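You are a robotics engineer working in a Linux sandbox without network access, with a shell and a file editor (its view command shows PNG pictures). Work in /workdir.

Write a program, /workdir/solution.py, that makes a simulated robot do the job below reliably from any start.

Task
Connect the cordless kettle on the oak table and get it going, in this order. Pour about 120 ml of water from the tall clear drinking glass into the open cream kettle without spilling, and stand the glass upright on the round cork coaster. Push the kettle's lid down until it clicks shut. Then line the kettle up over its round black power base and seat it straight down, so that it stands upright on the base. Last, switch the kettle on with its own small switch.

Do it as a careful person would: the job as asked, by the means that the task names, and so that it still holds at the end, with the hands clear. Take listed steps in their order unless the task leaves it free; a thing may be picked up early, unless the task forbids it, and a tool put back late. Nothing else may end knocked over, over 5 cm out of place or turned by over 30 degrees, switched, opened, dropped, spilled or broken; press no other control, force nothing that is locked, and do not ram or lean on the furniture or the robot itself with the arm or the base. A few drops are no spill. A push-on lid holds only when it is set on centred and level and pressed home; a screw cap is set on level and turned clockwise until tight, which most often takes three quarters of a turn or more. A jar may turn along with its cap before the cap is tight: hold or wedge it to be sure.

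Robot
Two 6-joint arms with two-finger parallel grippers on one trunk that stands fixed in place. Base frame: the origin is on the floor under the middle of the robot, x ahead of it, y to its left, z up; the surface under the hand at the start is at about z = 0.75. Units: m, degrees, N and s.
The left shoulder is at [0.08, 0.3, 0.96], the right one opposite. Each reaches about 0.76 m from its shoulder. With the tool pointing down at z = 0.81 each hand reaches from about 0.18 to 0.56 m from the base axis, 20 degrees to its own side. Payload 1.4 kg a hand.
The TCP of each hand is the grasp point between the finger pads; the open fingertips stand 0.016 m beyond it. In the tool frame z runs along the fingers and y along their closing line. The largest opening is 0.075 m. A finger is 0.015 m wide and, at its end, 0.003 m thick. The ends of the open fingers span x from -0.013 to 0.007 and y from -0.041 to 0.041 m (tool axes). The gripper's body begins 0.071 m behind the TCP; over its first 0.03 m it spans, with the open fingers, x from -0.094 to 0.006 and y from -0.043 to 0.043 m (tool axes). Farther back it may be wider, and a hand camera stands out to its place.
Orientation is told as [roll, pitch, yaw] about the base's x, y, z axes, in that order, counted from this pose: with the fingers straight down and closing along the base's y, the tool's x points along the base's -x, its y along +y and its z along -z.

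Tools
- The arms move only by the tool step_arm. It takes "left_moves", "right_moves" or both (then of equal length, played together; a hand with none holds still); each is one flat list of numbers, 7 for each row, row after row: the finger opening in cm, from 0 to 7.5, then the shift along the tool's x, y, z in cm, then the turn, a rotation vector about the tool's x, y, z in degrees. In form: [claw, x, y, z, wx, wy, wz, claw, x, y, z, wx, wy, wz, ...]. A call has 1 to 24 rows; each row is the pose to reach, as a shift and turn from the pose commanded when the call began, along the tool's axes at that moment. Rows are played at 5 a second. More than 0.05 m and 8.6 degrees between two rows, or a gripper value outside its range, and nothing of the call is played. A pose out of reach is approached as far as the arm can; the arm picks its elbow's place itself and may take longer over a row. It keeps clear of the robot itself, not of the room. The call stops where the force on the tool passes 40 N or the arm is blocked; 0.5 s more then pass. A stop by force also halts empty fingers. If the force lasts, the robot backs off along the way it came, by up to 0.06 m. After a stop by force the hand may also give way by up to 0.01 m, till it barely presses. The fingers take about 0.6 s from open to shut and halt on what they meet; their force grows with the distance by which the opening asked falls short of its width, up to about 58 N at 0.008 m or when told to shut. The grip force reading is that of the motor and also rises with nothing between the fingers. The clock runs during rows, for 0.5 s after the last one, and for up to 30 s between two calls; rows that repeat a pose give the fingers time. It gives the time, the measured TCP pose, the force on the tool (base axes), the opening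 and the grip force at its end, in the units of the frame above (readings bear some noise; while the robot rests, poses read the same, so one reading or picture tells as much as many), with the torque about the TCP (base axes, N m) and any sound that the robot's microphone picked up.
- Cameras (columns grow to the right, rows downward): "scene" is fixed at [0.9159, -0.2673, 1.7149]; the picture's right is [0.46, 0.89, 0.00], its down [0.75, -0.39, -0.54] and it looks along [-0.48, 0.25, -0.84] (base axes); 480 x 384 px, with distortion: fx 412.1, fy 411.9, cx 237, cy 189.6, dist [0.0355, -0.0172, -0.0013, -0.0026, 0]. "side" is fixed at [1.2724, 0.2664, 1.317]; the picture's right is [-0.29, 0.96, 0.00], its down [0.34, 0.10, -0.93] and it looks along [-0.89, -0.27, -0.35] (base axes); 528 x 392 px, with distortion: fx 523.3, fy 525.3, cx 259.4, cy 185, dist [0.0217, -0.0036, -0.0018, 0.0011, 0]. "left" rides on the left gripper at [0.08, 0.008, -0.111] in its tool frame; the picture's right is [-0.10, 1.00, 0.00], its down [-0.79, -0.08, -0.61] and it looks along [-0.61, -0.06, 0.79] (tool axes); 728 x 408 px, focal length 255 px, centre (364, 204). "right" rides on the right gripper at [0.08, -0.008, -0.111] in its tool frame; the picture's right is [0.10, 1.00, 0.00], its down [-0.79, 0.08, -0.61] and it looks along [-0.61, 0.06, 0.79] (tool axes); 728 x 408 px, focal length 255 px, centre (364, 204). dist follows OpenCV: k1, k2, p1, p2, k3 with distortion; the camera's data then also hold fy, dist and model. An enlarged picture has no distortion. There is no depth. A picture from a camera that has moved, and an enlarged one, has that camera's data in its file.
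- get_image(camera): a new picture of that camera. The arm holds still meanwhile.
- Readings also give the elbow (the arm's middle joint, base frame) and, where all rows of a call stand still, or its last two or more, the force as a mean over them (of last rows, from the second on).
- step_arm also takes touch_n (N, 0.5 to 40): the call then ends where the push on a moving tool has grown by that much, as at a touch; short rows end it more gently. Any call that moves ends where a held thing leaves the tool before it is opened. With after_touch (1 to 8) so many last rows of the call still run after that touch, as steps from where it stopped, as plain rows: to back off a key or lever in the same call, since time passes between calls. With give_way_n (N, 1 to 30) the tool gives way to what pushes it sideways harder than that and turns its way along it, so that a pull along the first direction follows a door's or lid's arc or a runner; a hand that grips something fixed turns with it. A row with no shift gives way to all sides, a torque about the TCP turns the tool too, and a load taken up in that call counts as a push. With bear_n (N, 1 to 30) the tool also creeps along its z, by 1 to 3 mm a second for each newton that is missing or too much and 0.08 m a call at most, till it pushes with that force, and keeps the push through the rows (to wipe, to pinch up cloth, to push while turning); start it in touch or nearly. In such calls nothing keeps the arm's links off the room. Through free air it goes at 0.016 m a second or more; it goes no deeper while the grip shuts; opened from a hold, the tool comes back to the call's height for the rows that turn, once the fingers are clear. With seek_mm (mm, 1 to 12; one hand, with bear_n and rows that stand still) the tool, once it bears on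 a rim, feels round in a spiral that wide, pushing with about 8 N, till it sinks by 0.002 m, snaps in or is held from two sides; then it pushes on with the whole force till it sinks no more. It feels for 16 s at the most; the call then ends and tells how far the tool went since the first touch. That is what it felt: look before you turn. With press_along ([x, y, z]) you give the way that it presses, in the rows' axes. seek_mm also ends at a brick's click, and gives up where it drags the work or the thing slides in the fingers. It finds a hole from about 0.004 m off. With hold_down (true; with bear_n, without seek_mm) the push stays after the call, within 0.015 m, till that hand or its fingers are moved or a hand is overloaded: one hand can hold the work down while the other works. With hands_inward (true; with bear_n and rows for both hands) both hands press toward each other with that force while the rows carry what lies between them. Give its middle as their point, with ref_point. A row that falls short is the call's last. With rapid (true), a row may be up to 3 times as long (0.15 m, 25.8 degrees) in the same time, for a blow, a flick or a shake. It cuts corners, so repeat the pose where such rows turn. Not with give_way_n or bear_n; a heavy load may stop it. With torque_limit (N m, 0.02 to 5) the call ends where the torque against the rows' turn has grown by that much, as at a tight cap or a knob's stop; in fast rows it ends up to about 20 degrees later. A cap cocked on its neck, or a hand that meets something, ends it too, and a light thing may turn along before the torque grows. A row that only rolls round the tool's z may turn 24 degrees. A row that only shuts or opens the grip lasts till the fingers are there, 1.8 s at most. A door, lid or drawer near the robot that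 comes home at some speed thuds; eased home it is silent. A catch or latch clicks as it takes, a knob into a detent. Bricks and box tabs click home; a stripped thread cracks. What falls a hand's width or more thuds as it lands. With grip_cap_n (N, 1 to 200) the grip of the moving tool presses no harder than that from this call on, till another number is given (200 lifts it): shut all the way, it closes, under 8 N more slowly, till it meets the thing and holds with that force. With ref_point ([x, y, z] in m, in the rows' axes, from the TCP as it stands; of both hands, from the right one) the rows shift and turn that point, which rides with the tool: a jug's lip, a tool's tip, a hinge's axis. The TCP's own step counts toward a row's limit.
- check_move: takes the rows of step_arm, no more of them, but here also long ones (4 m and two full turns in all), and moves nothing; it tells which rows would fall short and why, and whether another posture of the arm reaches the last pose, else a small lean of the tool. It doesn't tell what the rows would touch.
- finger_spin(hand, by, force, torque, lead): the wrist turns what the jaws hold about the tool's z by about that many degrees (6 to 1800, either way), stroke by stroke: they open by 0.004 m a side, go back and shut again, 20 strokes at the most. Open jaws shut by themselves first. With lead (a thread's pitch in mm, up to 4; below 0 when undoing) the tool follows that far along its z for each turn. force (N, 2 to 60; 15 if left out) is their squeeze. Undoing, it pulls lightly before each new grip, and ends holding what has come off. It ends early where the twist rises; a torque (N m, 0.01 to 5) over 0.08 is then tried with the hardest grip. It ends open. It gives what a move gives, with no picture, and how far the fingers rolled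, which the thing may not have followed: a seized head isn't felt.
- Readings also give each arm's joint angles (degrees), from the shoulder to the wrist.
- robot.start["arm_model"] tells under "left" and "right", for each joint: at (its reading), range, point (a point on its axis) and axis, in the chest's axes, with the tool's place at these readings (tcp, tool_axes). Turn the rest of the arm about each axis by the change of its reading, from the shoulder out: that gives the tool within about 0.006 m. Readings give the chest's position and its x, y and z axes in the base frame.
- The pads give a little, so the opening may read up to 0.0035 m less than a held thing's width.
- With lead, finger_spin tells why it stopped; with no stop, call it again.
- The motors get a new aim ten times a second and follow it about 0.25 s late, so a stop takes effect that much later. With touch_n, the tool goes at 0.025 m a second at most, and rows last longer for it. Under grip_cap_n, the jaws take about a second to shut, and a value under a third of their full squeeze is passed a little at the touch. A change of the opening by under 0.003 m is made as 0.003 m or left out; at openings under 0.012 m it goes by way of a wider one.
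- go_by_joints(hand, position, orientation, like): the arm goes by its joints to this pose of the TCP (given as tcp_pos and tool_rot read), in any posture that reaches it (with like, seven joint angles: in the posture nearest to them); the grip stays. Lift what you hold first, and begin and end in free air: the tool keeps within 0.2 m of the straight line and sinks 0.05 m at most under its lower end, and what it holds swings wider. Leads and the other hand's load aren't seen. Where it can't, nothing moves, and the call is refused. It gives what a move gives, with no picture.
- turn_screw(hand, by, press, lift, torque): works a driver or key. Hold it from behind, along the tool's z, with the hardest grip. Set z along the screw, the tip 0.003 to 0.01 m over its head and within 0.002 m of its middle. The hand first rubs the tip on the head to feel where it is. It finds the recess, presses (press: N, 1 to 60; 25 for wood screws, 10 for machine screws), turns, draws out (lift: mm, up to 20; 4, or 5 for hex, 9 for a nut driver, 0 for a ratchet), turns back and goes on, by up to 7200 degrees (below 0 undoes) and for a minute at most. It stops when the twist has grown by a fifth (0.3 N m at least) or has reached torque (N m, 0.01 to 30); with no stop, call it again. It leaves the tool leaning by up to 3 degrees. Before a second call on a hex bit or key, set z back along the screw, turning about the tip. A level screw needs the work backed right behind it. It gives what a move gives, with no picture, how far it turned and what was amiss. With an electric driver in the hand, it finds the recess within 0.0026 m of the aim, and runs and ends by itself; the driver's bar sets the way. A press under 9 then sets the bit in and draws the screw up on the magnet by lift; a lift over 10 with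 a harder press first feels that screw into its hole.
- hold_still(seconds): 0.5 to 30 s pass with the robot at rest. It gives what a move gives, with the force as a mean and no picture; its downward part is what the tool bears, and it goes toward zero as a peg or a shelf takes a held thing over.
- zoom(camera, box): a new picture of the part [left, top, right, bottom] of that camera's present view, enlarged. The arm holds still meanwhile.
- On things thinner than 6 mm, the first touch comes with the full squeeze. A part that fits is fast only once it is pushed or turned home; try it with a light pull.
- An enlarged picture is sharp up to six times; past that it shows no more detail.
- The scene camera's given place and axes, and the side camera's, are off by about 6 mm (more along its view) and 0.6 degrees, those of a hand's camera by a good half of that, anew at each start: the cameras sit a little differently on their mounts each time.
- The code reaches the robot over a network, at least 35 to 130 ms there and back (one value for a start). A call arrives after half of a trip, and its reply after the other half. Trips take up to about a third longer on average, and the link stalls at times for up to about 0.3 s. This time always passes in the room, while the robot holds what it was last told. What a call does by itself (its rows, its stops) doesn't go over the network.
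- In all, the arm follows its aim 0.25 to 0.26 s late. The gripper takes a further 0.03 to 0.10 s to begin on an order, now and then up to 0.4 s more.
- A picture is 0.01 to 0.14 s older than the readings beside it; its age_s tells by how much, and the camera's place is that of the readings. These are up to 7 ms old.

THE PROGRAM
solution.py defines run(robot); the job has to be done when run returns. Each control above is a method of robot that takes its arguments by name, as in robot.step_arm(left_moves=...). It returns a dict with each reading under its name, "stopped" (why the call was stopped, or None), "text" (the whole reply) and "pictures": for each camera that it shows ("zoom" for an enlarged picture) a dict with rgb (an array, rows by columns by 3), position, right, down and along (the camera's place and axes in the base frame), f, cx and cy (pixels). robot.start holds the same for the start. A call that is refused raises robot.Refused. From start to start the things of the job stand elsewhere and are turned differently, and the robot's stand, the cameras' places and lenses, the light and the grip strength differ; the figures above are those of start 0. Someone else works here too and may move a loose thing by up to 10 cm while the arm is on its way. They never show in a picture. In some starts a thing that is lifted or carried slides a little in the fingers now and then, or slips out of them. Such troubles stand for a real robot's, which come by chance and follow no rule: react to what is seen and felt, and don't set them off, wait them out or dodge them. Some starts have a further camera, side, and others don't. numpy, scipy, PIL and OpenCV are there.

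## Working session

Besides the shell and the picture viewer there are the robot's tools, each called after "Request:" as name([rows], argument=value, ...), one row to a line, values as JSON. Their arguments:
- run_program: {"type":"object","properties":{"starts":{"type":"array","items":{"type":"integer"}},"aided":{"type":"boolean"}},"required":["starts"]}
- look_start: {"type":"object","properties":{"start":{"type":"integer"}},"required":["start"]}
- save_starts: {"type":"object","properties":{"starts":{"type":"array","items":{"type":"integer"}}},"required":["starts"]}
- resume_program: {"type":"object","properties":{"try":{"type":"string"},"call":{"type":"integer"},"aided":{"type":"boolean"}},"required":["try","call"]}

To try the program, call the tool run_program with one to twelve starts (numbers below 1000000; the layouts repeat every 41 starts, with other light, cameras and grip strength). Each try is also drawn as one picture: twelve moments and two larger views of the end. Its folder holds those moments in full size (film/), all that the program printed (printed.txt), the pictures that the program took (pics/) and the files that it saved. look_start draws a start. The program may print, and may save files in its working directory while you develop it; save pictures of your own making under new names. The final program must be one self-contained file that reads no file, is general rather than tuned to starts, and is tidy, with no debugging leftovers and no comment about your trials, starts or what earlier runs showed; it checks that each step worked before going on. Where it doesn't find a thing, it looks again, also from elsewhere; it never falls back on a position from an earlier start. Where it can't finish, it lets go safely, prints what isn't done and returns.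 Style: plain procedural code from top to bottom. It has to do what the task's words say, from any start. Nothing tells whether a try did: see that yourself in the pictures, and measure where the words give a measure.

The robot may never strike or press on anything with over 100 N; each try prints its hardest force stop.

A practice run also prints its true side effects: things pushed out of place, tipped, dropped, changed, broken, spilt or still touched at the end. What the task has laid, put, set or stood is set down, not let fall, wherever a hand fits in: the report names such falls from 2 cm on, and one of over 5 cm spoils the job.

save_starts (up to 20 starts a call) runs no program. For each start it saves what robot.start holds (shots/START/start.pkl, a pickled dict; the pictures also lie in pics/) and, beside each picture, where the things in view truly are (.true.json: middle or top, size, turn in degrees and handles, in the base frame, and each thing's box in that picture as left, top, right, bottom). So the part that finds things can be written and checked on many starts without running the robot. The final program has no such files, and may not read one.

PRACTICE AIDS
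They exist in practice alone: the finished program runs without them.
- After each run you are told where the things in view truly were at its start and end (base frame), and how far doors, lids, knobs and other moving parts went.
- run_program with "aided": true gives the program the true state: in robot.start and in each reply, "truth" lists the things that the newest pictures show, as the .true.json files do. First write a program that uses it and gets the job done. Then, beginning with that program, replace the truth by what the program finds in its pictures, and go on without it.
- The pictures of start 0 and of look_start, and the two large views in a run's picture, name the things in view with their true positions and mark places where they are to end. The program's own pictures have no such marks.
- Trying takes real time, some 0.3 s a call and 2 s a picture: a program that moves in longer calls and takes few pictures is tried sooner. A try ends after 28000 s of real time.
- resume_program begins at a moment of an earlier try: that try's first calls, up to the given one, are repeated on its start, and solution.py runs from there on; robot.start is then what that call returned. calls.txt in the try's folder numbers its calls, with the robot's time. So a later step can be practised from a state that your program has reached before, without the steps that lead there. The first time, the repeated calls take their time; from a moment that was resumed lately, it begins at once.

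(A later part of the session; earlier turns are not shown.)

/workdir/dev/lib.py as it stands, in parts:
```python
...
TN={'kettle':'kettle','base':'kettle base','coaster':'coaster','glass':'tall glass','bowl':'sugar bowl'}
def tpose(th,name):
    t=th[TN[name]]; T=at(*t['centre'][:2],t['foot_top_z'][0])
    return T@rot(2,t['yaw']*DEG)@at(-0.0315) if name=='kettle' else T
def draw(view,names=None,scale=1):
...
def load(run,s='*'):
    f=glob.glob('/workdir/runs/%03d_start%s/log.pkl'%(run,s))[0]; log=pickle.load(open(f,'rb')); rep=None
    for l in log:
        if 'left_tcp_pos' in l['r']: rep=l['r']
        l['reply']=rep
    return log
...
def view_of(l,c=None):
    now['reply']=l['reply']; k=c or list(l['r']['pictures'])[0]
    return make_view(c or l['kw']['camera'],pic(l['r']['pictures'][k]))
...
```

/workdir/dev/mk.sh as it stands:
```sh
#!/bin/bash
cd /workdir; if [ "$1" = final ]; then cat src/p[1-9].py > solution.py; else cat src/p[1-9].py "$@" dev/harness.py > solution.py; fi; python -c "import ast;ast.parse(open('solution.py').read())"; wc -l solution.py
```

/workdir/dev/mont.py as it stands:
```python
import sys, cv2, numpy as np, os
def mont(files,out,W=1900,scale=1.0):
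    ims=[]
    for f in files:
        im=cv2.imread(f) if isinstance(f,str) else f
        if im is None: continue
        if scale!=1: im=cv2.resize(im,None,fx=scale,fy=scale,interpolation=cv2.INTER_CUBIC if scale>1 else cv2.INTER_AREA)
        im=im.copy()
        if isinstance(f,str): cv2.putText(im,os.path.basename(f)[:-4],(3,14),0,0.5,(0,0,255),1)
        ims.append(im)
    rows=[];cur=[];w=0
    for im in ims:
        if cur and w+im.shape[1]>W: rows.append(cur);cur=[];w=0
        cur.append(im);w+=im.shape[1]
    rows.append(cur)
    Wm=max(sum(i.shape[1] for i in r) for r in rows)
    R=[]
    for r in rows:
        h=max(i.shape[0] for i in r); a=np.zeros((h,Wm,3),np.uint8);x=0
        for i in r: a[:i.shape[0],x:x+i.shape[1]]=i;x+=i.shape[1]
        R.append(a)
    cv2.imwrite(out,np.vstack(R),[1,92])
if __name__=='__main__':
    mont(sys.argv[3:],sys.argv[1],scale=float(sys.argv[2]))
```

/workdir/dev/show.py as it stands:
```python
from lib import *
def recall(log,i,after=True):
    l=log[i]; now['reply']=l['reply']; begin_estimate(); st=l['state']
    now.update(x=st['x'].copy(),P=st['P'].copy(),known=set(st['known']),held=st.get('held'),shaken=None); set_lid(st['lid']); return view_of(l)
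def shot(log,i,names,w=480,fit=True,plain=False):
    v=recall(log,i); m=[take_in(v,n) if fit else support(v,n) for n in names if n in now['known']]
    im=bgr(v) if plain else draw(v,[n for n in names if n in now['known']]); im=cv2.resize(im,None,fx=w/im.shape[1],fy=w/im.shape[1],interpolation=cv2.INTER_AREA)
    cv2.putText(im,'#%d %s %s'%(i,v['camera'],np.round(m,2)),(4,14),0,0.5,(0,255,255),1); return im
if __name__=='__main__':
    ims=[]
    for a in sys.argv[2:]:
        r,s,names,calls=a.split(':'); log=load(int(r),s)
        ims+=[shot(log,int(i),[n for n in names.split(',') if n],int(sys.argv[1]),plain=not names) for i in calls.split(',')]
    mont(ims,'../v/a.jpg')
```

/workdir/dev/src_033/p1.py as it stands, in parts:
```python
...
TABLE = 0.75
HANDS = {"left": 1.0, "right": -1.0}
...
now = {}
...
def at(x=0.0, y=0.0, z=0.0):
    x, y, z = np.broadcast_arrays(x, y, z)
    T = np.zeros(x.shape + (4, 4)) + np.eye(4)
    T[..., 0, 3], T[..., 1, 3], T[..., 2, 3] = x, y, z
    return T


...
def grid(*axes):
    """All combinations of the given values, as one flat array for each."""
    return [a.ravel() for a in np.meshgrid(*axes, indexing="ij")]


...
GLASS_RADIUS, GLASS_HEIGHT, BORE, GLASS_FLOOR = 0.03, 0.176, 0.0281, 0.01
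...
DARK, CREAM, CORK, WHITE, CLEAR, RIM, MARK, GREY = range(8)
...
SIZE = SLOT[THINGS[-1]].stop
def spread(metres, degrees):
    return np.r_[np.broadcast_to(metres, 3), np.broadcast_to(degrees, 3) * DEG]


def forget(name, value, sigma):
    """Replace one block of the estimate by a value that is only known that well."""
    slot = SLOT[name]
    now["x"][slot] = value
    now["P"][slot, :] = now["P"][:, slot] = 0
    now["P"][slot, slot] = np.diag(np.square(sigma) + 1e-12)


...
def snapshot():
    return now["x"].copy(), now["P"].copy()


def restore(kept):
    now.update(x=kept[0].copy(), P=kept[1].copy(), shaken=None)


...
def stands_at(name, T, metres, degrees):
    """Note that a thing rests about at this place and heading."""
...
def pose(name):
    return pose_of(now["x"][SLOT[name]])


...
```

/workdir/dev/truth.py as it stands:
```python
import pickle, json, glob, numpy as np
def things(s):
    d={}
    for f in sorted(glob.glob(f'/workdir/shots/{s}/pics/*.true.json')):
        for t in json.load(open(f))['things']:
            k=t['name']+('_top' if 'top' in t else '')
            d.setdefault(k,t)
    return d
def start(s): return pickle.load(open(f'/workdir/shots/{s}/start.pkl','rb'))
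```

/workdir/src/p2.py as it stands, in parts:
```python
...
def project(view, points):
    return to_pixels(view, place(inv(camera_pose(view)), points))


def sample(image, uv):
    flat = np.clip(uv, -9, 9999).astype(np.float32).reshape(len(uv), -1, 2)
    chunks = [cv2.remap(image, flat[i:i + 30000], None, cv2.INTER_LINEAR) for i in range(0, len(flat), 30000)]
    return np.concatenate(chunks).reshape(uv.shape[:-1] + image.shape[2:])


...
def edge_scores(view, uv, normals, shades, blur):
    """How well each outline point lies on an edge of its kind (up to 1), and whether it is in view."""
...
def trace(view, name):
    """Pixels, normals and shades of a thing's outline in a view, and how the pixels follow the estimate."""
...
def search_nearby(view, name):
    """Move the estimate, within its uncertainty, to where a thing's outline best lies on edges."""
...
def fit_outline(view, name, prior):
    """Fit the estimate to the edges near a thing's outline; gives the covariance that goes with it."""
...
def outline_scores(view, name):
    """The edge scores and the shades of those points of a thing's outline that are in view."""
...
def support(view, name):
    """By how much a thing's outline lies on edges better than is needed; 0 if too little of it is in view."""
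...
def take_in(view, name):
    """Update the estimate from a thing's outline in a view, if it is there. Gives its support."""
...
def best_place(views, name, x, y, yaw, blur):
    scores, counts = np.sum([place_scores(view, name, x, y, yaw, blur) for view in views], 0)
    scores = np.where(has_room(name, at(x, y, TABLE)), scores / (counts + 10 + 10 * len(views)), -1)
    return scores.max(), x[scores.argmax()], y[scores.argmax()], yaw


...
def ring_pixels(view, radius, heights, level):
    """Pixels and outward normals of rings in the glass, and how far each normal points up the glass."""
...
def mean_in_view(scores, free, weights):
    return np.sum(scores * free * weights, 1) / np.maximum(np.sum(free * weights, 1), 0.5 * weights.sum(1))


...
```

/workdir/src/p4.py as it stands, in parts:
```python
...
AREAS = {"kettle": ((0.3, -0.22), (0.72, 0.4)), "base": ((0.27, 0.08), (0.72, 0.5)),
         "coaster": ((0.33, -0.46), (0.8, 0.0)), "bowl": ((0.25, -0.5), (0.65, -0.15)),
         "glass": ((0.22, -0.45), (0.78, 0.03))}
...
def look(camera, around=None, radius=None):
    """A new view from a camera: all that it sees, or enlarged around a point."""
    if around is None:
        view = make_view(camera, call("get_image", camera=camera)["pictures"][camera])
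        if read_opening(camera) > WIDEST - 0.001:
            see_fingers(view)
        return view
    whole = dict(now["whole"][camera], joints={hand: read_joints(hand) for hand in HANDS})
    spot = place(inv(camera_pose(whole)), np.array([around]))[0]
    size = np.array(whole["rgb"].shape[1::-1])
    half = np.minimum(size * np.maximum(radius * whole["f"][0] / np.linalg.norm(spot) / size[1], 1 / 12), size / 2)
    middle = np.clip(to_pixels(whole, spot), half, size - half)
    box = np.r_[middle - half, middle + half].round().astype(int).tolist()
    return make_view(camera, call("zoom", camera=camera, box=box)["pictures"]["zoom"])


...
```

View /workdir/v/a.jpg

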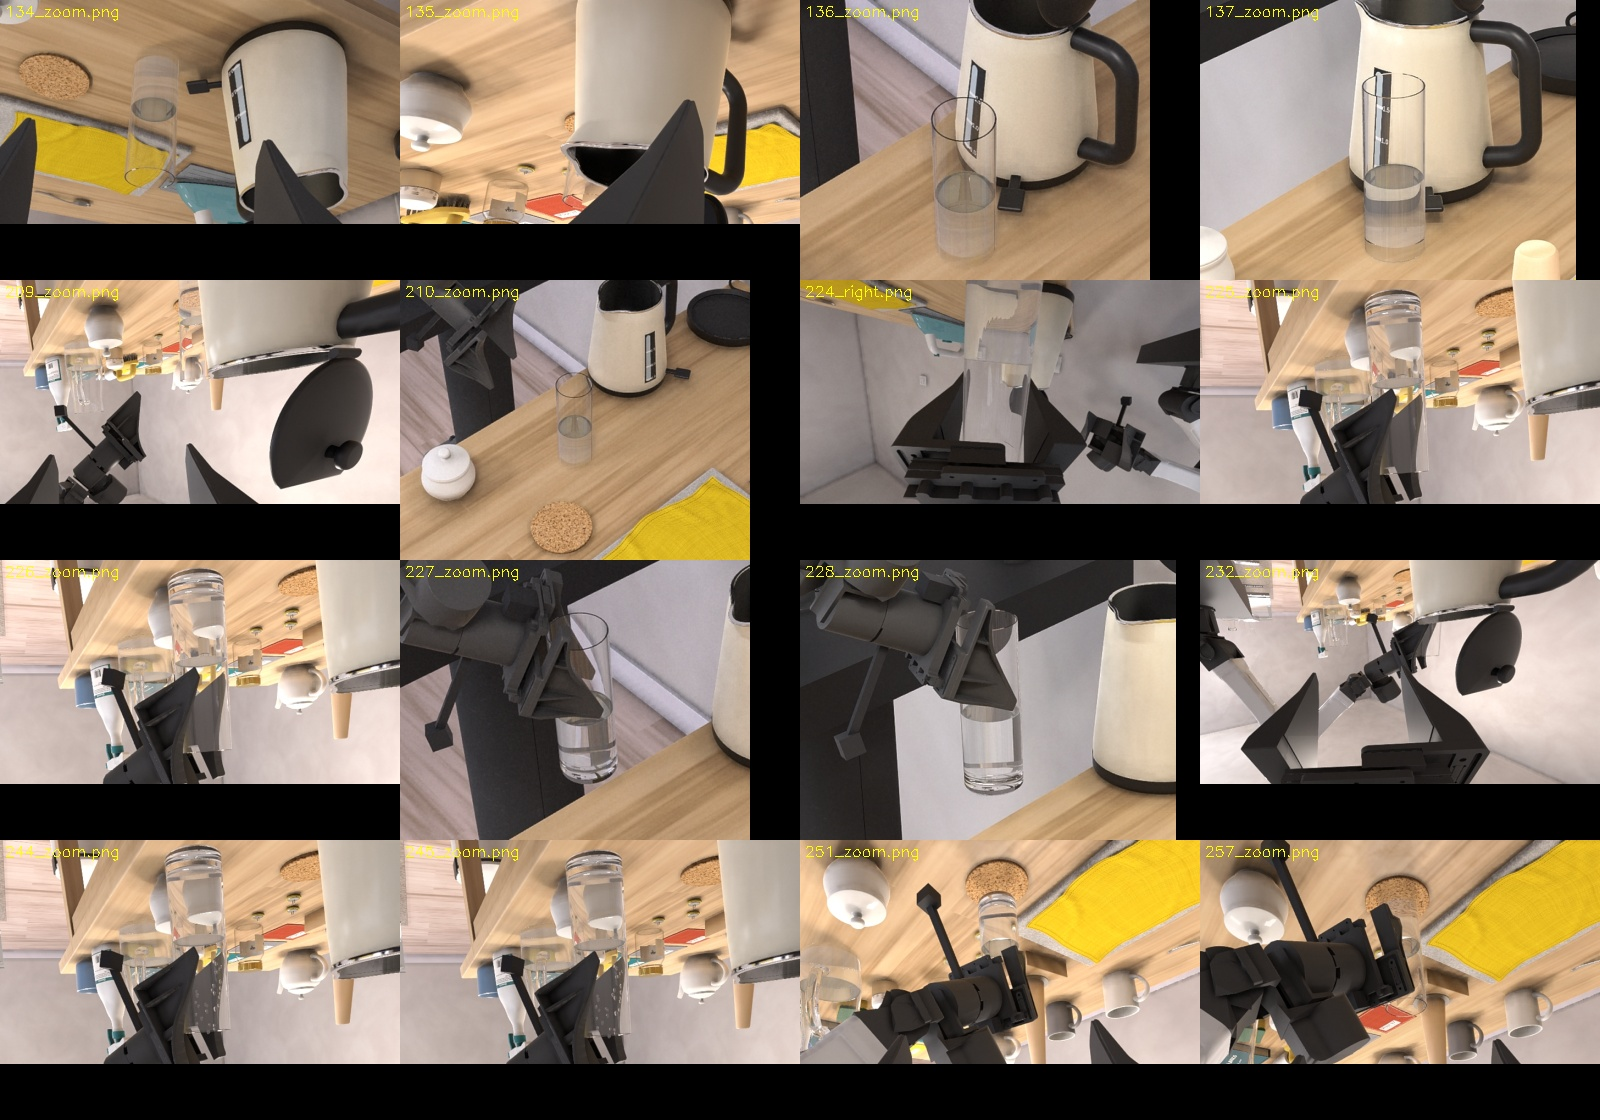

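```bash
cd /workdir; cat dev/harness.py; cat dev/lib.py; dev/mk.sh
```

```text
# ======== development harness (not part of the final program)
import pickle, time, traceback, zlib
np.set_printoptions(precision=3, suppress=True, linewidth=200)
H = dict(log=[], truth={}, t0=time.time(), n=0)
TN = {'kettle': 'kettle', 'base': 'kettle base', 'coaster': 'coaster', 'glass': 'tall glass', 'bowl': 'sugar bowl'}
def note_truth(r):
    for t in r.get("truth") or []:
        H["truth"][t["name"] + ("_top" if "top" in t else "")] = dict(t, n=H['n'])
def slim(r):
    r = {k: v for k, v in r.items() if k != 'truth'}
    if r.get('pictures'):
        r['pictures'] = {c: dict(p, rgb=cv2.imencode('.png', np.asarray(p['rgb'], np.uint8))[1].tobytes()) for c, p in r['pictures'].items()}
    return r
class Spy:
    def __init__(s, robot):
        s.r = robot; s.start = robot.start; s.Refused = robot.Refused; note_truth(robot.start)
        H['log'].append(dict(name='start', kw={}, r=slim(robot.start), truth=dict(H['truth'])))
    def __getattr__(s, name):
        def f(**kw):
            r = getattr(s.r, name)(**kw); H['n'] += 1; note_truth(r)
            H['log'].append(dict(name=name, kw=kw, r=slim(r), truth=dict(H['truth']), aim=dict(now.get('aim', {})), wanted=dict(now.get('wanted', {})),
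                state={k: (now[k].copy() if hasattr(now[k], 'copy') else now[k]) for k in ('x', 'P', 'known', 'lid', 'held') if k in now} if r.get('pictures') else dict(x=now['x'].copy())))
            odd = [l for l in r['text'].split('\n') if l.startswith('heard') or 'out of reach' in l]
            if odd or r.get('stopped'): say('!!', r.get('stopped') or '', odd)
            return r
        return f
TR = []
def say(*a): TR.append('#%d %.0fs ' % (H['n'], now['reply']['time']) + ' '.join(map(str, a)))
def terr(name):
    t = H['truth'].get(TN[name])
    if t is None or name not in now['known']: return ''
    c = (pose(name) @ (at(0.0315, 0, 0.1) if name == 'kettle' else at(z=0.088 * (name == 'glass'))))[:3, 3]
    return 'est %s y%.0f t%.1f | true err %s foot %.3f y%.0f t%.1f age %d' % (pose(name)[:3, 3], yaw_of(pose(name)) / DEG, tilt_of(pose(name)) / DEG, ((c - t['centre'])[:2] * 1000).round(), t['foot_top_z'][0], t['yaw'], t['tilt'], H['n'] - t['n'])
MER = []
def wrapf(fn, show):
    f = globals()[fn]
    def g(*a, **k):
        if fn in ('observe', 'observe_held', 'find', 'see_lid'): del MER[:]
        try: r = f(*a, **k)
        except Exception as e: say(fn, 'RAISED', repr(e)[:150], ' '.join(MER) if fn[0] == 'o' else ''); raise
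        t = show(r, *a)
        if t is not None: say(fn, t)
        return r
    globals()[fn] = g
def gr(): g = now['held']['grip']; return 'grip %s down %.1f roll %.1f w %.4f' % ((g[:3, 3] * 1000).round(), -np.arcsin(g[2, 2]) / DEG, np.arcsin(g[2, 1]) / DEG, read_opening(now['held']['hand']))
wrapf('take_in', lambda r, v, n: MER.append('%s:%.2f' % (v['camera'][:2], r)) if n != 'fingers' else None)
wrapf('find', lambda r, n, *a: '%s %s %s %s' % (n, r, ' '.join(MER[-8:]), terr(n)))
wrapf('observe', lambda r, n, *a: '%s %.0fmm %s %s' % (n, r * 1000, ' '.join(MER[:5]), terr(n)))
wrapf('observe_held', lambda r, *a: '%s %s %s' % (' '.join(MER), gr(), terr(now['held']['name'])))
wrapf('see_lid', lambda r, *a: '%.0f' % (now['lid'] / DEG))
wrapf('grasp', lambda r, h, n, *a: '%s %s %s' % (h, n, gr()))
wrapf('let_go', lambda r: '')
wrapf('learn_trim', lambda r, h: '%.0fmm %s' % (r * 1000, (now['trim'][h] / DEG).round(1)))
wrapf('water_level', lambda r, v, *a: '%s %.1f clear %.2f' % (v['camera'], r[0] * 1000, r[1]))
wrapf('tip_glass', lambda r, *a: '%s tipped %.1f predicted %.1f' % ((np.array(a) / DEG).round(1), now['tipped'] / DEG, 1000 * now['level']))
wrapf('level_in_hand', lambda r, *a: '%.1f (expected %.1f)' % (1000 * r, 1000 * a[0]))
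wrapf('rim_between_fingers', lambda r, *a: 'grip %.0f clear %.2f' % (1000 * (now['held']['grip'][2, 3] + GLASS_HEIGHT - r[0]), r[1]) if r[1] > 0.12 else None)
wrapf('lamp_is_lit', lambda r: str(r))
wrapf('carry', lambda r, *a: 'W %.1f lag %.0fmm %s' % (now['held']['weight'], 1000 * np.linalg.norm(read_pose(now['held']['hand'])[:3, 3] - now['aim'][now['held']['hand']][:3, 3]), terr(now['held']['name'])))
wrapf('press_until_click', lambda r, *a: str(r))
real_run = run
def run(robot):
    try: real_run(Spy(robot))
    except Exception: traceback.print_exc(file=__import__('sys').stdout)
    finally:
        pickle.dump(H['log'], open('log.pkl', 'wb')); open('trace.txt', 'w').write('\n'.join(TR) + '\n'); print('calls', H['n'], 'sim', now['reply']['time'], 'real %.0f cpu %.0f MB %d' % (time.time() - H['t0'], time.process_time(), __import__('resource').getrusage(0).ru_maxrss >> 10))
import sys,glob; sys.path.insert(0,'/workdir/dev')
from truth import things,start
from mont import mont
for f in sorted(glob.glob('/workdir/src/p[0-9].py')): exec(compile(open(f).read(),f,'exec'))
import pickle,time
np.set_printoptions(precision=3,suppress=True,linewidth=200)
TN={'kettle':'kettle','base':'kettle base','coaster':'coaster','glass':'tall glass','bowl':'sugar bowl'}
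def tpose(th,name):
    t=th[TN[name]]; T=at(*t['centre'][:2],t['foot_top_z'][0])
    return T@rot(2,t['yaw']*DEG)@at(-0.0315) if name=='kettle' else T
def draw(view,names=None,scale=1):
    im=view['rgb'].astype(np.uint8)[:,:,::-1].copy(); im[view['free']==0]=im[view['free']==0]//2+np.array([60,0,0],np.uint8)
    im=cv2.resize(im,None,fx=scale,fy=scale,interpolation=cv2.INTER_CUBIC)
    for n in (now['known'] if names is None else names):
        uv,nn,s,_,_=trace(view,n)
        if len(uv)<2: continue
        sc,fr=[a[0] for a in edge_scores(view,uv[None],nn,s,1.2)]
        for u,c,f in zip(uv,sc,fr):
            if f: cv2.circle(im,tuple(np.round(((u+.5)*scale-.5)*16).astype(int)),18,(0,255,0) if c>0.4 else (0,0,255),-1,shift=4)
    return im
def load(run,s='*'):
    f=glob.glob('/workdir/runs/%03d_start%s/log.pkl'%(run,s))[0]; log=pickle.load(open(f,'rb')); rep=None
    for l in log:
        if 'left_tcp_pos' in l['r']: rep=l['r']
        l['reply']=rep
    return log
def pic(p): return dict(p,rgb=cv2.imdecode(np.frombuffer(p['rgb'],np.uint8),1))
def view_of(l,c=None):
    now['reply']=l['reply']; k=c or list(l['r']['pictures'])[0]
    return make_view(c or l['kw']['camera'],pic(l['r']['pictures'][k]))
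def bgr(v): return v['rgb'].astype(np.uint8)[:,:,::-1].copy()

def runs(run): return sorted(int(f.split('start')[1].split('/')[0]) for f in glob.glob('/workdir/runs/%03d_start*/log.pkl'%run))
def err(th,n,T):
    E=inv(tpose(th,n))@T; return np.linalg.norm(E[:2,3])*1000,six_of(E)[5]/DEG
2048 solution.py
```

Request:
run_program(starts=[840955,347275], aided=true)

```text
start 840955: the program ran to its end; ended at 296 s after 243 calls; force stops 0; side effects: none; picture: runs/048_start840955/film.png
truly, at the start (base frame, m): tall glass middle [0.568, -0.156, 0.838], turned 10.0 degrees; kettle middle [0.526, -0.002, 0.848], turned 10.0 degrees; coaster middle [0.668, -0.271, 0.753], turned 95.0 degrees; kettle lid middle [0.547, 0.003, 1.006], turned to 81.8 degrees (shut 0.0, open 82.0); kettle base top [0.491, 0.348, 0.767], turned 58.0 degrees; kettle switch middle [0.566, -0.093, 0.772], turned to 0.0 degrees (shut 0.0, open 14.0); sugar bowl lid middle [0.48, -0.36, 0.826], turned 90.0 degrees; sugar bowl middle [0.48, -0.36, 0.782], turned 90.0 degrees; kettle base middle [0.491, 0.348, 0.761], turned 58.0 degrees; kettle plug middle [0.47, 0.508, 0.89], turned 0.0 degrees; kettle base cord middle [0.448, 0.48, 0.776]; water jug middle [0.5, -0.6, 0.855], turned 120.0 degrees; upholstery button middle [0.725, -0.39, 0.758], turned 90.0 degrees; iron plug middle [0.72, 0.508, 0.89], turned 0.0 degrees; upholstery button middle [0.72, -0.5, 0.758], turned 90.0 degrees; upholstery button middle [0.77, -0.45, 0.758], turned 90.0 degrees
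truly, at the end (base frame, m): tall glass middle [0.662, -0.27, 0.844], turned -36.0 degrees; kettle middle [0.474, 0.321, 0.864], turned -119.0 degrees; coaster middle [0.668, -0.271, 0.753], turned 95.0 degrees; kettle lid middle [0.488, 0.346, 0.965], turned to -0.0 degrees (shut 0.0, open 82.0); kettle base top [0.491, 0.348, 0.767], turned 58.0 degrees; kettle switch middle [0.379, 0.347, 0.779], turned to 14.0 degrees (shut 0.0, open 14.0); sugar bowl lid middle [0.48, -0.36, 0.826], turned 90.0 degrees; kettle plug middle [0.47, 0.508, 0.89], turned 0.0 degrees; sugar bowl middle [0.48, -0.36, 0.782], turned 90.0 degrees; kettle base middle [0.491, 0.348, 0.761], turned 58.0 degrees; kettle base cord middle [0.448, 0.48, 0.776]
truly, parts that move: kettle lid turns from 0 (shut) to 82 (open) degrees: 81.8 at the start, -0 to 81.9 on the way, -0 at the end; kettle switch turns from 0 (shut) to 14 (open) degrees: 0 at the start, 0 to 14 on the way, 14 at the end; iron heat dial turns from 0 (shut) to 270 (open) degrees: 0 at the start, 0 to 0 on the way, 0 at the end
Trouble with pouring the water into the kettle: the water's level is not to be seen.
Poured about 122 ml.
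All steps are done.
calls 243 sim 295.9 real 527 cpu 58 MB 318

start 347275: the program ran to its end; ended at 238 s after 189 calls; force stops 0; side effects: none; picture: runs/048_start347275/film.png
truly, at the start (base frame, m): tall glass middle [0.491, -0.224, 0.838], turned -97.0 degrees; kettle middle [0.557, -0.059, 0.848], turned 7.0 degrees; coaster middle [0.616, -0.227, 0.753], turned 16.0 degrees; kettle lid middle [0.579, -0.056, 1.006], turned to 81.8 degrees (shut 0.0, open 82.0); kettle base top [0.602, 0.279, 0.767], turned 102.0 degrees; kettle switch middle [0.593, -0.152, 0.772], turned to 0.0 degrees (shut 0.0, open 14.0); kettle base cord middle [0.497, 0.417, 0.775]; kettle plug middle [0.52, 0.458, 0.89], turned 0.0 degrees; kettle base middle [0.602, 0.279, 0.761], turned 102.0 degrees; sugar bowl lid middle [0.53, -0.41, 0.826], turned 90.0 degrees; sugar bowl middle [0.53, -0.41, 0.782], turned 90.0 degrees; iron plug middle [0.77, 0.458, 0.89], turned 0.0 degrees; water jug middle [0.55, -0.65, 0.855], turned 120.0 degrees
truly, at the end (base frame, m): tall glass middle [0.617, -0.226, 0.844], turned -135.0 degrees; kettle middle [0.58, 0.257, 0.864], turned -129.0 degrees; coaster middle [0.616, -0.227, 0.753], turned 16.0 degrees; kettle lid middle [0.598, 0.278, 0.965], turned to -0.0 degrees (shut 0.0, open 82.0); kettle base top [0.602, 0.279, 0.767], turned 102.0 degrees; kettle switch middle [0.491, 0.3, 0.778], turned to 14.0 degrees (shut 0.0, open 14.0); kettle plug middle [0.52, 0.458, 0.89], turned 0.0 degrees; sugar bowl lid middle [0.53, -0.41, 0.826], turned 90.0 degrees; kettle base cord middle [0.497, 0.417, 0.775]; sugar bowl middle [0.53, -0.41, 0.782], turned 90.0 degrees
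truly, parts that move: kettle lid turns from 0 (shut) to 82 (open) degrees: 81.8 at the start, -0 to 81.9 on the way, -0 at the end; kettle switch turns from 0 (shut) to 14 (open) degrees: 0 at the start, 0 to 14 on the way, 14 at the end; iron heat dial turns from 0 (shut) to 270 (open) degrees: 0 at the start, 0 to 0 on the way, 0 at the end
Poured about 121 ml.
All steps are done.
calls 189 sim 238.4 real 385 cpu 44 MB 274
```

```bash
cd /workdir; head -42 runs/048_start840955/trace.txt | cut -c1-220; grep -n "level\|tip_glass" runs/048_start840955/trace.txt | tail -14 | cut -c1-150; ls dev
```

```text
#17 14s find kettle True sc:0.26 sc:0.25 le:0.25 ri:0.28 ri:0.35 si:0.25 si:0.26 est [ 0.489 -0.003  0.75 ] y10 t0.0 | true err [-6.  4.] foot 0.750 y10 t0.0 age 0
#17 14s find base True sc:0.00 sc:0.36 le:0.30 ri:0.43 ri:0.50 si:0.41 si:0.41 est [0.486 0.351 0.75 ] y-0 t0.0 | true err [-5.  3.] foot 0.750 y58 t0.0 age 0
#17 14s find coaster True sc:0.38 sc:0.00 le:0.00 ri:0.45 ri:0.38 si:0.40 si:0.00 est [ 0.661 -0.268  0.75 ] y0 t0.0 | true err [-7.  3.] foot 0.750 y95 t0.0 age 0
#17 14s find bowl True sc:0.62 sc:0.00 le:0.23 ri:0.56 ri:0.46 si:0.42 si:0.00 est [ 0.473 -0.357  0.75 ] y-0 t0.0 | true err [-7.  3.] foot 0.750 y90 t0.0 age 0
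#17 14s find glass True si:-0.05 le:0.00 ri:-0.26 ri:0.00 sc:0.11 sc:0.06 si:-0.02 si:-0.05 est [ 0.519 -0.109  0.75 ] y0 t0.0 | true err [-49.  47.] foot 0.750 y10 t0.0 age 0
#21 14s observe kettle 0mm le:0.34 ri:0.42 sc:0.30 si:0.34 est [ 0.489 -0.004  0.75 ] y10 t0.0 | true err [-6.  4.] foot 0.750 y10 t0.0 age 0
#21 14s see_lid 82
#22 14s water_level right 137.9 clear 0.03
#23 14s water_level left 0.0 clear -1.00
#24 14s water_level scene 0.0 clear -1.00
#25 14s water_level side 0.0 clear -1.00
#29 34s observe glass 0mm le:-0.05 ri:0.26 est [ 0.519 -0.109  0.75 ] y0 t0.0 | true err [-49.  47.] foot 0.750 y10 t0.0 age 0
#30 34s water_level left 0.0 clear -1.00
#33 41s observe glass 1mm ri:0.09 est [ 0.52  -0.108  0.75 ] y0 t0.0 | true err [-48.  48.] foot 0.750 y10 t0.0 age 0
#34 41s water_level right 120.6 clear 0.01
#46 49s find kettle True le:0.27 ri:0.42 ri:0.40 sc:0.33 sc:0.31 si:0.34 si:0.33 est [ 0.489 -0.004  0.75 ] y10 t0.0 | true err [-6.  4.] foot 0.750 y10 t0.0 age 0
#46 49s find base True le:0.30 ri:0.43 ri:0.50 sc:0.44 sc:0.36 si:0.41 si:0.41 est [0.486 0.351 0.75 ] y-0 t0.0 | true err [-5.  3.] foot 0.750 y58 t0.0 age 0
#46 49s find coaster True le:0.00 ri:0.44 ri:0.37 sc:0.40 sc:0.00 si:0.39 si:0.00 est [ 0.662 -0.268  0.75 ] y0 t0.0 | true err [-6.  3.] foot 0.750 y95 t0.0 age 0
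#46 49s find glass False si:-0.05 le:0.06 ri:-0.23 ri:-0.01 sc:0.09 sc:0.07 si:-0.05 si:-0.04 est [ 0.52  -0.108  0.75 ] y0 t0.0 | true err [-48.  48.] foot 0.750 y10 t0.0 age 0
#55 57s find glass True si:-0.05 le:0.20 ri:-0.13 ri:0.20 sc:0.11 sc:0.04 si:-0.05 si:-0.05 est [ 0.563 -0.154  0.75 ] y0 t0.0 | true err [-5.  2.] foot 0.750 y10 t0.0 age 0
#59 57s observe kettle 0mm le:0.37 ri:0.43 sc:0.30 si:0.36 est [ 0.489 -0.004  0.75 ] y10 t0.0 | true err [-6.  3.] foot 0.750 y10 t0.0 age 0
#59 57s see_lid 82
#60 57s water_level right 79.8 clear 0.68
#62 69s observe kettle 1mm le:0.40 est [ 0.489 -0.004  0.75 ] y10 t0.0 | true err [-6.  3.] foot 0.750 y10 t0.0 age 0
#64 71s observe kettle 1mm le:0.36 est [ 0.489 -0.004  0.75 ] y10 t0.0 | true err [-6.  4.] foot 0.750 y10 t0.0 age 0
#64 71s learn_trim 4mm [ 0.1  0.7 -0.6 -0.4 -0.2  0.3]
#66 72s observe kettle 1mm le:0.33 est [ 0.489 -0.004  0.75 ] y10 t0.0 | true err [-6.  4.] foot 0.750 y10 t0.0 age 0
#66 72s learn_trim 9mm [ 0.2  0.6  0.6 -0.5 -0.2  0.3]
#69 74s observe kettle 2mm le:0.02 ri:0.40 est [ 0.49  -0.005  0.75 ] y10 t0.0 | true err [-5.  3.] foot 0.750 y10 t0.0 age 0
#69 74s learn_trim 1mm [ 0.2  0.4  0.8 -0.7 -0.1  0.3]
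#71 77s grasp left kettle grip [-43. -37. 186.] down 38.9 roll -6.1 w 0.0090
#72 82s carry W 0.0 lag 9mm est [0.444 0.021 0.75 ] y78 t0.5 | true err [-9.  3.] foot 0.750 y76 t0.0 age 0
#74 82s observe kettle 5mm le:0.06 ri:0.41 est [0.445 0.021 0.75 ] y76 t0.0 | true err [-7.  2.] foot 0.750 y76 t0.0 age 0
#77 86s let_go 
#79 86s observe kettle 1mm le:0.33 ri:0.39 est [0.445 0.021 0.75 ] y76 t0.0 | true err [-7.  2.] foot 0.750 y76 t0.0 age 0
#83 98s observe kettle 2mm le:0.25 est [0.447 0.022 0.75 ] y76 t0.0 | true err [-6.  2.] foot 0.750 y76 t0.0 age 0
#85 100s observe kettle 1mm le:0.25 est [0.447 0.022 0.75 ] y76 t0.0 | true err [-5.  3.] foot 0.750 y76 t0.0 age 0
#85 100s learn_trim 3mm [-0.   0.8 -0.8 -0.  -0.6 -0.2]
#87 101s observe kettle 1mm le:0.32 est [0.447 0.022 0.75 ] y76 t0.0 | true err [-5.  2.] foot 0.750 y76 t0.0 age 0
#87 101s learn_trim 7mm [-0.3  0.7  0.2 -0.1 -0.5 -0.6]
#89 103s observe kettle 1mm le:0.27 est [0.446 0.021 0.75 ] y76 t0.0 | true err [-6.  2.] foot 0.750 y76 t0.0 age 0
#89 103s learn_trim 4mm [-0.1  0.8 -0.   0.1  0.   0.1]
9:#23 14s water_level left 0.0 clear -1.00
10:#24 14s water_level scene 0.0 clear -1.00
11:#25 14s water_level side 0.0 clear -1.00
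13:#30 34s water_level left 0.0 clear -1.00
15:#34 41s water_level right 120.6 clear 0.01
23:#60 57s water_level right 79.8 clear 0.68
60:#120 144s water_level left 79.4 clear 0.75
61:#120 144s level_in_hand 79.4 (expected 79.8)
68:#132 166s tip_glass [116.  -45.   84.4] tipped 84.5 predicted 35.8
71:#137 171s water_level left 34.1 clear 0.30
72:#137 171s level_in_hand 34.1 (expected 36.0)
79:#149 192s tip_glass [116.  -45.   85.3] tipped 85.4 predicted 30.7
82:#154 197s water_level left 30.2 clear 0.51
83:#154 197s level_in_hand 30.2 (expected 31.2)
Da.pkl
Db.pkl
an2.py
an3.py
an4.py
blk.py
bodyfit.py
bodyfit2.py
cal0.py
e1.py
e10.py
e11.py
e12.py
e13.py
e14.py
e15.py
e16.py
e17.py
e18.py
e19.py
e2.py
e20.py
e21.py
e22.py
e23.py
e24.py
e25.py
e3.py
e4.py
e5.py
e6.py
e7.py
e8.py
e9.py
ed.py
ends.py
err0.pkl
expo.py
fake.py
fall.sh
final_033.py
final_046.py
fit.pkl
fitshape.py
fk.py
harness.py
kin.py
lagm.py
lib.py
lv.py
lvset.py
lvtest.py
lvtest2.py
mk.sh
mont.py
o1.txt
o2.txt
pics.py
plan0.py
plan0c.py
s1.py
shape.py
show.py
src_033
st1.py
st2.py
st3.py
st4.py
st5.py
t1.py
t2.py
t3.py
t4.py
t5.py
t6.py
t7.py
t8.py
t9.py
t_lag.py
t_lean.py
t_lev.py
t_lev2.py
t_mem.py
t_rim.py
t_rim0.py
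t_sim.py
t_slid.py
t_slide.py
t_sw.py
t_sw2.py
t_tip.py
t_tip2.py
t_tip3.py
ta.py
tb.py
tc.py
td.py
te.py
tf.py
tg.py
th.py
ti.py
tips.npy
tips2.npy
tj.py
tk.py
tl.py
tm.py
tn.py
to.py
tp.py
tq.py
tr.py
truth.py
ts.py
tt.py
tu.py
tv.py
tw.py
tx.py
ty.py
tz.py
u1.py
u2.py
u3.py
u4.py
vis0.py
why.py
x_block.py
x_body.py
x_drop.py
x_drop2.py
x_false.py
x_mix.py
x_sw.py
xcal.py
xload.py
xmove.py
```

```bash
cd /workdir/dev; cat > g1.py <<'E'
from show import *
log=load(48,840955)
ims=[]
for i in (13,14,16):
    for where in ((0.519,-0.109),(0.563,-0.154)):
        recall(log,18); keep=snapshot(); known=set(now['known']); v=view_of(log[i])
        stands_at('glass',at(*where,TABLE),0.004,0); m=take_in(v,'glass')
        sc,sh=outline_scores(v,'glass')
        im=draw(v,['glass'],2); uv=project(v,(pose('glass')@at(z=0.088))[:3,3][None])[0]*2
        x0=int(np.clip(uv[0]-200,0,im.shape[1]-400)); y0=int(np.clip(uv[1]-220,0,im.shape[0]-440)); im=im[y0:y0+440,x0:x0+400].copy()
        cv2.putText(im,'%s %.2f sides %.2f rim %.2f'%(v['camera'],m,sc[sh==CLEAR].mean(),sc[sh==RIM].mean()),(4,14),0,0.5,(0,255,255),1); ims.append(im)
cv2.imwrite('../v/a.jpg',np.vstack([np.hstack(ims[0::2]),np.hstack(ims[1::2])]))
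E
python g1.py
```

```text
(no output)
```

View /workdir/v/a.jpg

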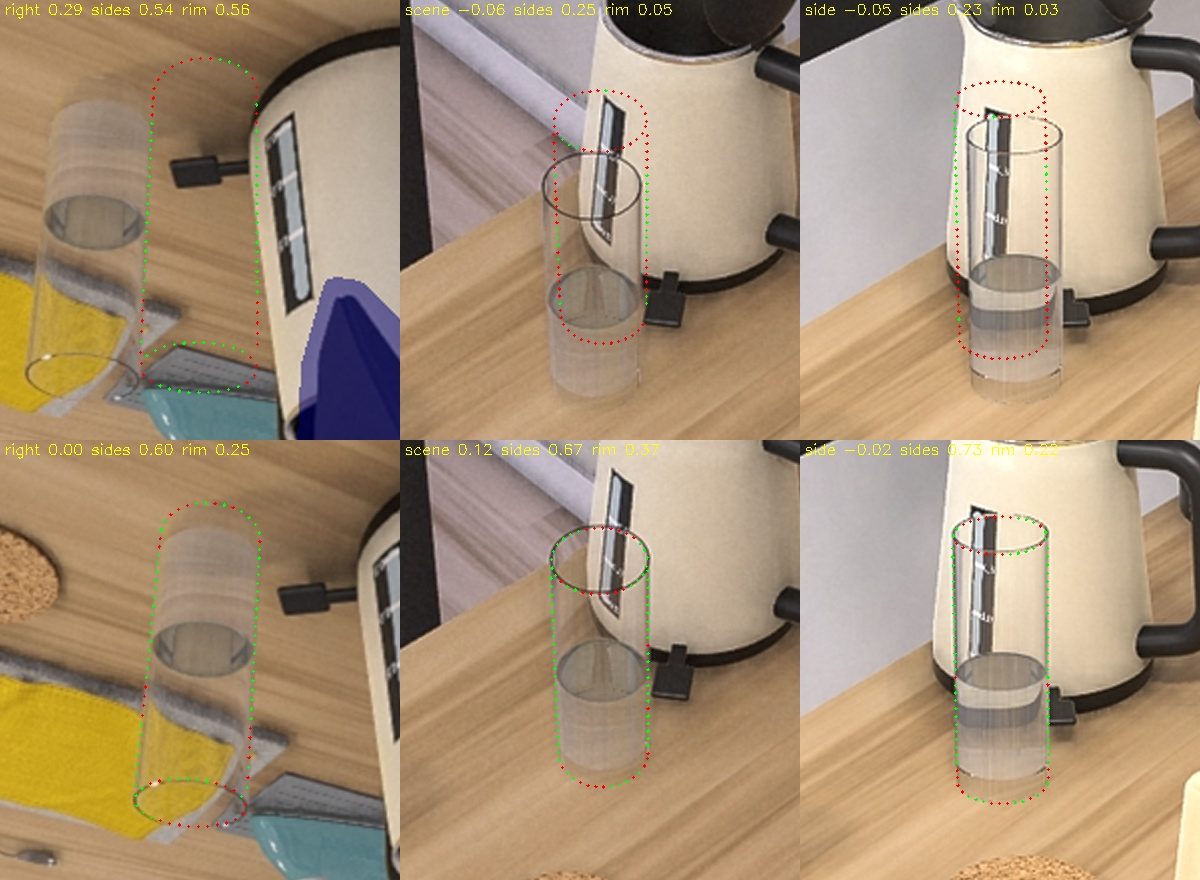

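```bash
cd /workdir; ls runs/*/log.pkl | cut -d/ -f2 | cut -d_ -f1 | uniq -c | tail -18 | tr '\n' ' '; echo; python - <<'E'
import glob,re
n=0;none=[];first=[]
for f in sorted(glob.glob('runs/04[0-9]_*/trace.txt')+glob.glob('runs/03[4-9]_*/trace.txt')):
    L=open(f).read().split('\n'); cur=[]; k=0; st=None
    for l in L:
        m=re.search(r'water_level (\w+) ([\d.]+) clear (\S+)',l)
        if m: cur.append((m[1][:2],float(m[2]),float(m[3])))
        elif cur and st is None and 'observe glass' not in l: st=cur; cur=[]; first.append((sum(c-0.06 for _,_,c in st if c>0.08),f[5:-10],st))
        m=re.search(r'level_in_hand ([\d.]+) \(expected ([\d.]+)',l)
        if m:
            n+=1; w=sum(c-0.06 for _,_,c in cur if c>0.08)
            if w<0.16: none.append((f[5:-10],k,m[1],m[2],cur))
            cur=[]; k+=1
print(n,len(none))
for a in none: print(a)
print(len(first))
for a in sorted(first)[:10]: print(a)
E
```

```text
      8 021      12 022       1 023       1 024       1 025      12 027       8 028      12 029       6 030      12 031      10 032       4 034       9 041      11 042      12 043      11 044      11 045       2 048 
194 4
('041_start46', 1, '39.6', '42.3', [('le', 39.6, 0.19)])
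('042_start54', 1, '37.3', '37.3', [('le', 32.2, 0.04), ('sc', 31.9, 0.02), ('si', 41.1, -0.01)])
('043_start66', 1, '55.3', '39.8', [('le', 34.7, 0.08), ('sc', 55.3, 0.19), ('si', 27.1, -0.03)])
('044_start77', 1, '33.5', '41.4', [('le', 43.5, 0.02), ('sc', 44.7, 0.09), ('si', 33.5, 0.09)])
60
(0, '034_start46', [('ri', 111.6, -0.03), ('le', 0.0, -1.0), ('sc', 112.8, -0.03), ('si', 0.0, -1.0), ('le', 0.0, -1.0), ('ri', 81.6, -0.08)])
(0, '048_start840955', [('ri', 137.9, 0.03), ('le', 0.0, -1.0), ('sc', 0.0, -1.0), ('si', 0.0, -1.0), ('le', 0.0, -1.0), ('ri', 120.6, 0.01)])
(0.46, '043_start71', [('ri', 80.1, 0.52)])
(0.5700000000000001, '034_start42', [('ri', 77.2, 0.03), ('le', 80.6, 0.2), ('sc', 80.3, 0.49)])
(0.5700000000000001, '041_start147', [('ri', 76.8, 0.63)])
(0.5800000000000001, '041_start139', [('ri', 82.6, 0.64)])
(0.6200000000000001, '043_start65', [('ri', 77.0, 0.68)])
(0.6599999999999999, '044_start86', [('ri', 79.1, 0.72)])
(0.69, '044_start76', [('ri', 82.2, 0.75)])
(0.69, '044_start85', [('ri', 77.6, 0.02), ('le', 77.0, 0.75)])
```

```bash
cd /workdir; grep -h "find glass" runs/04[0-9]_*/trace.txt runs/03[4-9]_*/trace.txt | python -c "
import sys,re,numpy as np
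n=0
for l in sys.stdin:
    m=re.search(r'true err \[(.*?)\]',l); n+=1
    if 'False' in l or (m and np.hypot(*map(float,m[1].split()))>20): print(l[:190].rstrip())
print(n)"; echo; grep -c "" /dev/null; grep "observe glass\|observe_held RAISED\|observe RAISED" runs/04[0-9]_*/trace.txt | python -c "
import sys,re,numpy as np
n=0;k=0
for l in sys.stdin:
    n+=1
    if 'RAISED' in l: print(l[5:200].rstrip())
    elif len(re.findall(r'\w\w:-?\d',l.split('observe')[1]))>2: k+=1
print(n,k)"
```

```text
#17 14s find glass True si:-0.05 le:0.00 ri:-0.26 ri:0.00 sc:0.11 sc:0.06 si:-0.02 si:-0.05 est [ 0.519 -0.109  0.75 ] y0 t0.0 | true err [-49.  47.] foot 0.750 y10 t0.0 age 0
#46 49s find glass False si:-0.05 le:0.06 ri:-0.23 ri:-0.01 sc:0.09 sc:0.07 si:-0.05 si:-0.04 est [ 0.52  -0.108  0.75 ] y0 t0.0 | true err [-48.  48.] foot 0.750 y10 t0.0 age 0
#17 14s find glass True sc:0.40 sc:0.38 le:0.27 ri:0.40 ri:0.25 si:0.00 si:0.00 est [ 0.481 -0.052  0.75 ] y-0 t0.0 | true err [-10. 172.] foot 0.750 y-97 t0.0 age 0
#46 47s find glass True le:0.30 ri:0.39 ri:0.21 sc:0.11 sc:0.13 si:0.00 si:0.00 est [ 0.48  -0.057  0.75 ] y-0 t0.0 | true err [-11. 167.] foot 0.750 y-97 t0.0 age 0
#75 72s find glass True si:0.00 le:-0.17 ri:0.47 ri:0.24 sc:0.39 sc:0.37 si:0.00 si:0.00 est [ 0.481 -0.051  0.75 ] y-0 t0.0 | true err [-10. 173.] foot 0.750 y-97 t0.0 age 0
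#105 98s find glass True si:0.00 sc:0.41 sc:0.38 le:0.27 ri:0.38 ri:0.20 si:0.00 si:0.00 est [ 0.48 -0.05  0.75] y-0 t0.0 | true err [-11. 174.] foot 0.750 y-97 t0.0 age 0
#136 122s find glass True si:0.00 sc:0.42 sc:0.38 le:0.26 ri:0.41 ri:0.23 si:0.00 si:0.00 est [ 0.48 -0.05  0.75] y-0 t0.0 | true err [-11. 174.] foot 0.750 y-97 t0.0 age 0
90

0
041_start46/trace.txt:#40 57s observe RAISED RuntimeError('the kettle is not where it was') le:-0.01 ri:0.19 sc:-0.04 si:-0.05 sc:0.04 le:-0.28 ri:-0.09 si:-0.05 si:0.07 le:-0.21 ri:-0.14 sc:-0.2
042_start41/trace.txt:#177 243s observe_held RAISED RuntimeError('the kettle is not seen in the hand') le:0.02 ri:0.00 le:-0.01 ri:0.00 le:-0.04 ri:0.00
312 15
```

```bash
cd /workdir/dev; cat > g2.py <<'E'
# candidates for the glass in the first survey of every log, with features per view
from show import *
def survey_calls(log):
    idx=[i for i,l in enumerate(log) if l['name'] in('get_image','zoom')]
    first=[i for i in idx if not log[i]['state']['known']]
    later=[i for i in idx if {'kettle','base'}<=set(log[i]['state']['known'])]
    return first[:7],(later[0] if later else None)
def ridge(view,uv,normals):
    if 'logs' not in view['maps']: view['maps']['logs']=cv2.GaussianBlur(np.log(view['rgb']+20).mean(-1),(0,0),0.6)
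    L=view['maps']['logs']; best=[]
    for o in (-1,-0.5,0,0.5,1):
        a,b,c=[sample(L,(uv+(o+k)*normals)[None])[0] for k in (-2,0,2)]
        best.append(np.minimum(a,c)-b)
    return np.array(best)
def feats(view):
    uv,nn,sh,_,scale=trace(view,'glass')
    if len(uv)<25: return None
    sc,fr=[a[0] for a in edge_scores(view,uv[None],nn,sh,1.2)]
    heights=np.arange(0.02,0.14,0.0005)
    u,n,up=ring_pixels(view,BORE-0.0003,heights,True)
    logs=cv2.GaussianBlur(np.log(view['rgb']+20),(0,0),0.8)
    steps=np.mean([sample(logs,u+k*n)-sample(logs,u-k*n) for k in (1.5,2.5)],0)
    s=0.7*np.tanh((steps[...,0]-steps[...,1])/0.02)+0.3*np.tanh(steps.mean(-1)/0.06)
    arcs=[mean_in_view(s,sample(view['free'],u),np.maximum(side*up,0)) for side in(-1,1)]
    return dict(cam=view['camera'],sc=sc[fr>0],sh=sh[fr>0],ridge=ridge(view,uv,nn)[:,fr>0],water=np.minimum(*arcs),scale=scale.mean(),ny=nn[fr>0])
def tops(views,low,high,k):
    step,tile=0.004,0.072
    corners=grid(np.arange(low[0],high[0],tile),np.arange(low[1],high[1],tile))
    rough=[best_place(views,'glass',*grid(x+np.arange(0,tile,step),y+np.arange(0,tile,step)),0,1.2) for x,y in zip(*corners)]
    near=np.linspace(-step,step,9)
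    return sorted([best_place(views,'glass',*grid(x+near,y+near),0,1.2) for _,x,y,_ in sorted(rough)[-k:]])[::-1]
if __name__=='__main__':
  part=int(sys.argv[1]); out=[]
  files=sorted(f for f in glob.glob('/workdir/runs/*/log.pkl') if int(f.split('/')[3][:3])>=21)
  for f in files[part::2]:
    r=int(f.split('/')[3][:3]); s=f.split('start')[1].split('/')[0]
    try:
        log=load(r,s); first,later=survey_calls(log)
        if later is None or len(first)<5 or len(log[later]['state']['x'])!=SIZE: continue
        recall(log,later); now['known'].discard('glass'); views=[view_of(log[i]) for i in first]; base=snapshot()
        th=log[0]['truth']; G=tpose(th,'glass'); 
        off=(pose('coaster')-tpose(th,'coaster'))[:2,3] if 'coaster' in now['known'] and TN['coaster'] in th else 0
        true=G[:2,3]+off
        groups=[[v for v in views if v['camera']==c] for c in('scene','side','left','right')]+[views]
        cands=[('true',0,true[0],true[1],views)]
        for g in groups:
            if g:
                for rank,(sc,x,y,_) in enumerate(tops(g,*AREAS['glass'],3)): cands.append((g[0]['camera'] if g is not views else 'all',rank,x,y,g))
        for name,rank,x,y,g in cands:
            if name!='true' and np.hypot(x-true[0],y-true[1])<0.015: out.append(dict(run=(r,s),by=name,rank=rank,ok=True,f=None)); continue
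            restore(base); stands_at('glass',at(x,y,TABLE),0.012 if name!='true' else 0.005,5); F=[]
            for v in g+[v for v in views if not any(v is o for o in g)]:
                if now['shaken'] is not v:
                    forget('shake',0,spread(0.0012,0.2) if v['camera'] in HANDS else spread(0.0003,0.02)); now['shaken']=v
                if len(trace(v,'glass')[0])<25: continue
                prior=now['x']; search_nearby(v,'glass'); cov=fit_outline(v,'glass',prior); m=support(v,'glass'); ft=feats(v)
                if ft: ft['merit']=m; ft['id']=[i for i,o in enumerate(views) if o is v][0]; F.append(ft)
                good=m>0 or (name=='true' and ft and len(ft['sc'])>25 and ft['sc'].mean()>0.3)
                now['x'],now['P']=(now['x'],cov) if good else (prior,now['P'])
            e=np.linalg.norm(pose('glass')[:2,3]-true); now['known'].discard('glass')
            out.append(dict(run=(r,s),by=name,rank=rank,ok=e<0.015,err=e,f=F))
    except Exception as e: print(f,repr(e))
  pickle.dump(out,open(f'g2_{part}.pkl','wb')); print(len(out))
E
export OMP_NUM_THREADS=1 OPENBLAS_NUM_THREADS=1; (timeout 3000 python g2.py 0 > o1.txt 2>&1 &  timeout 3000 python g2.py 1 > o2.txt 2>&1; wait); tail -5 o1.txt o2.txt
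```

```text
tail: option used in invalid context -- 5
```

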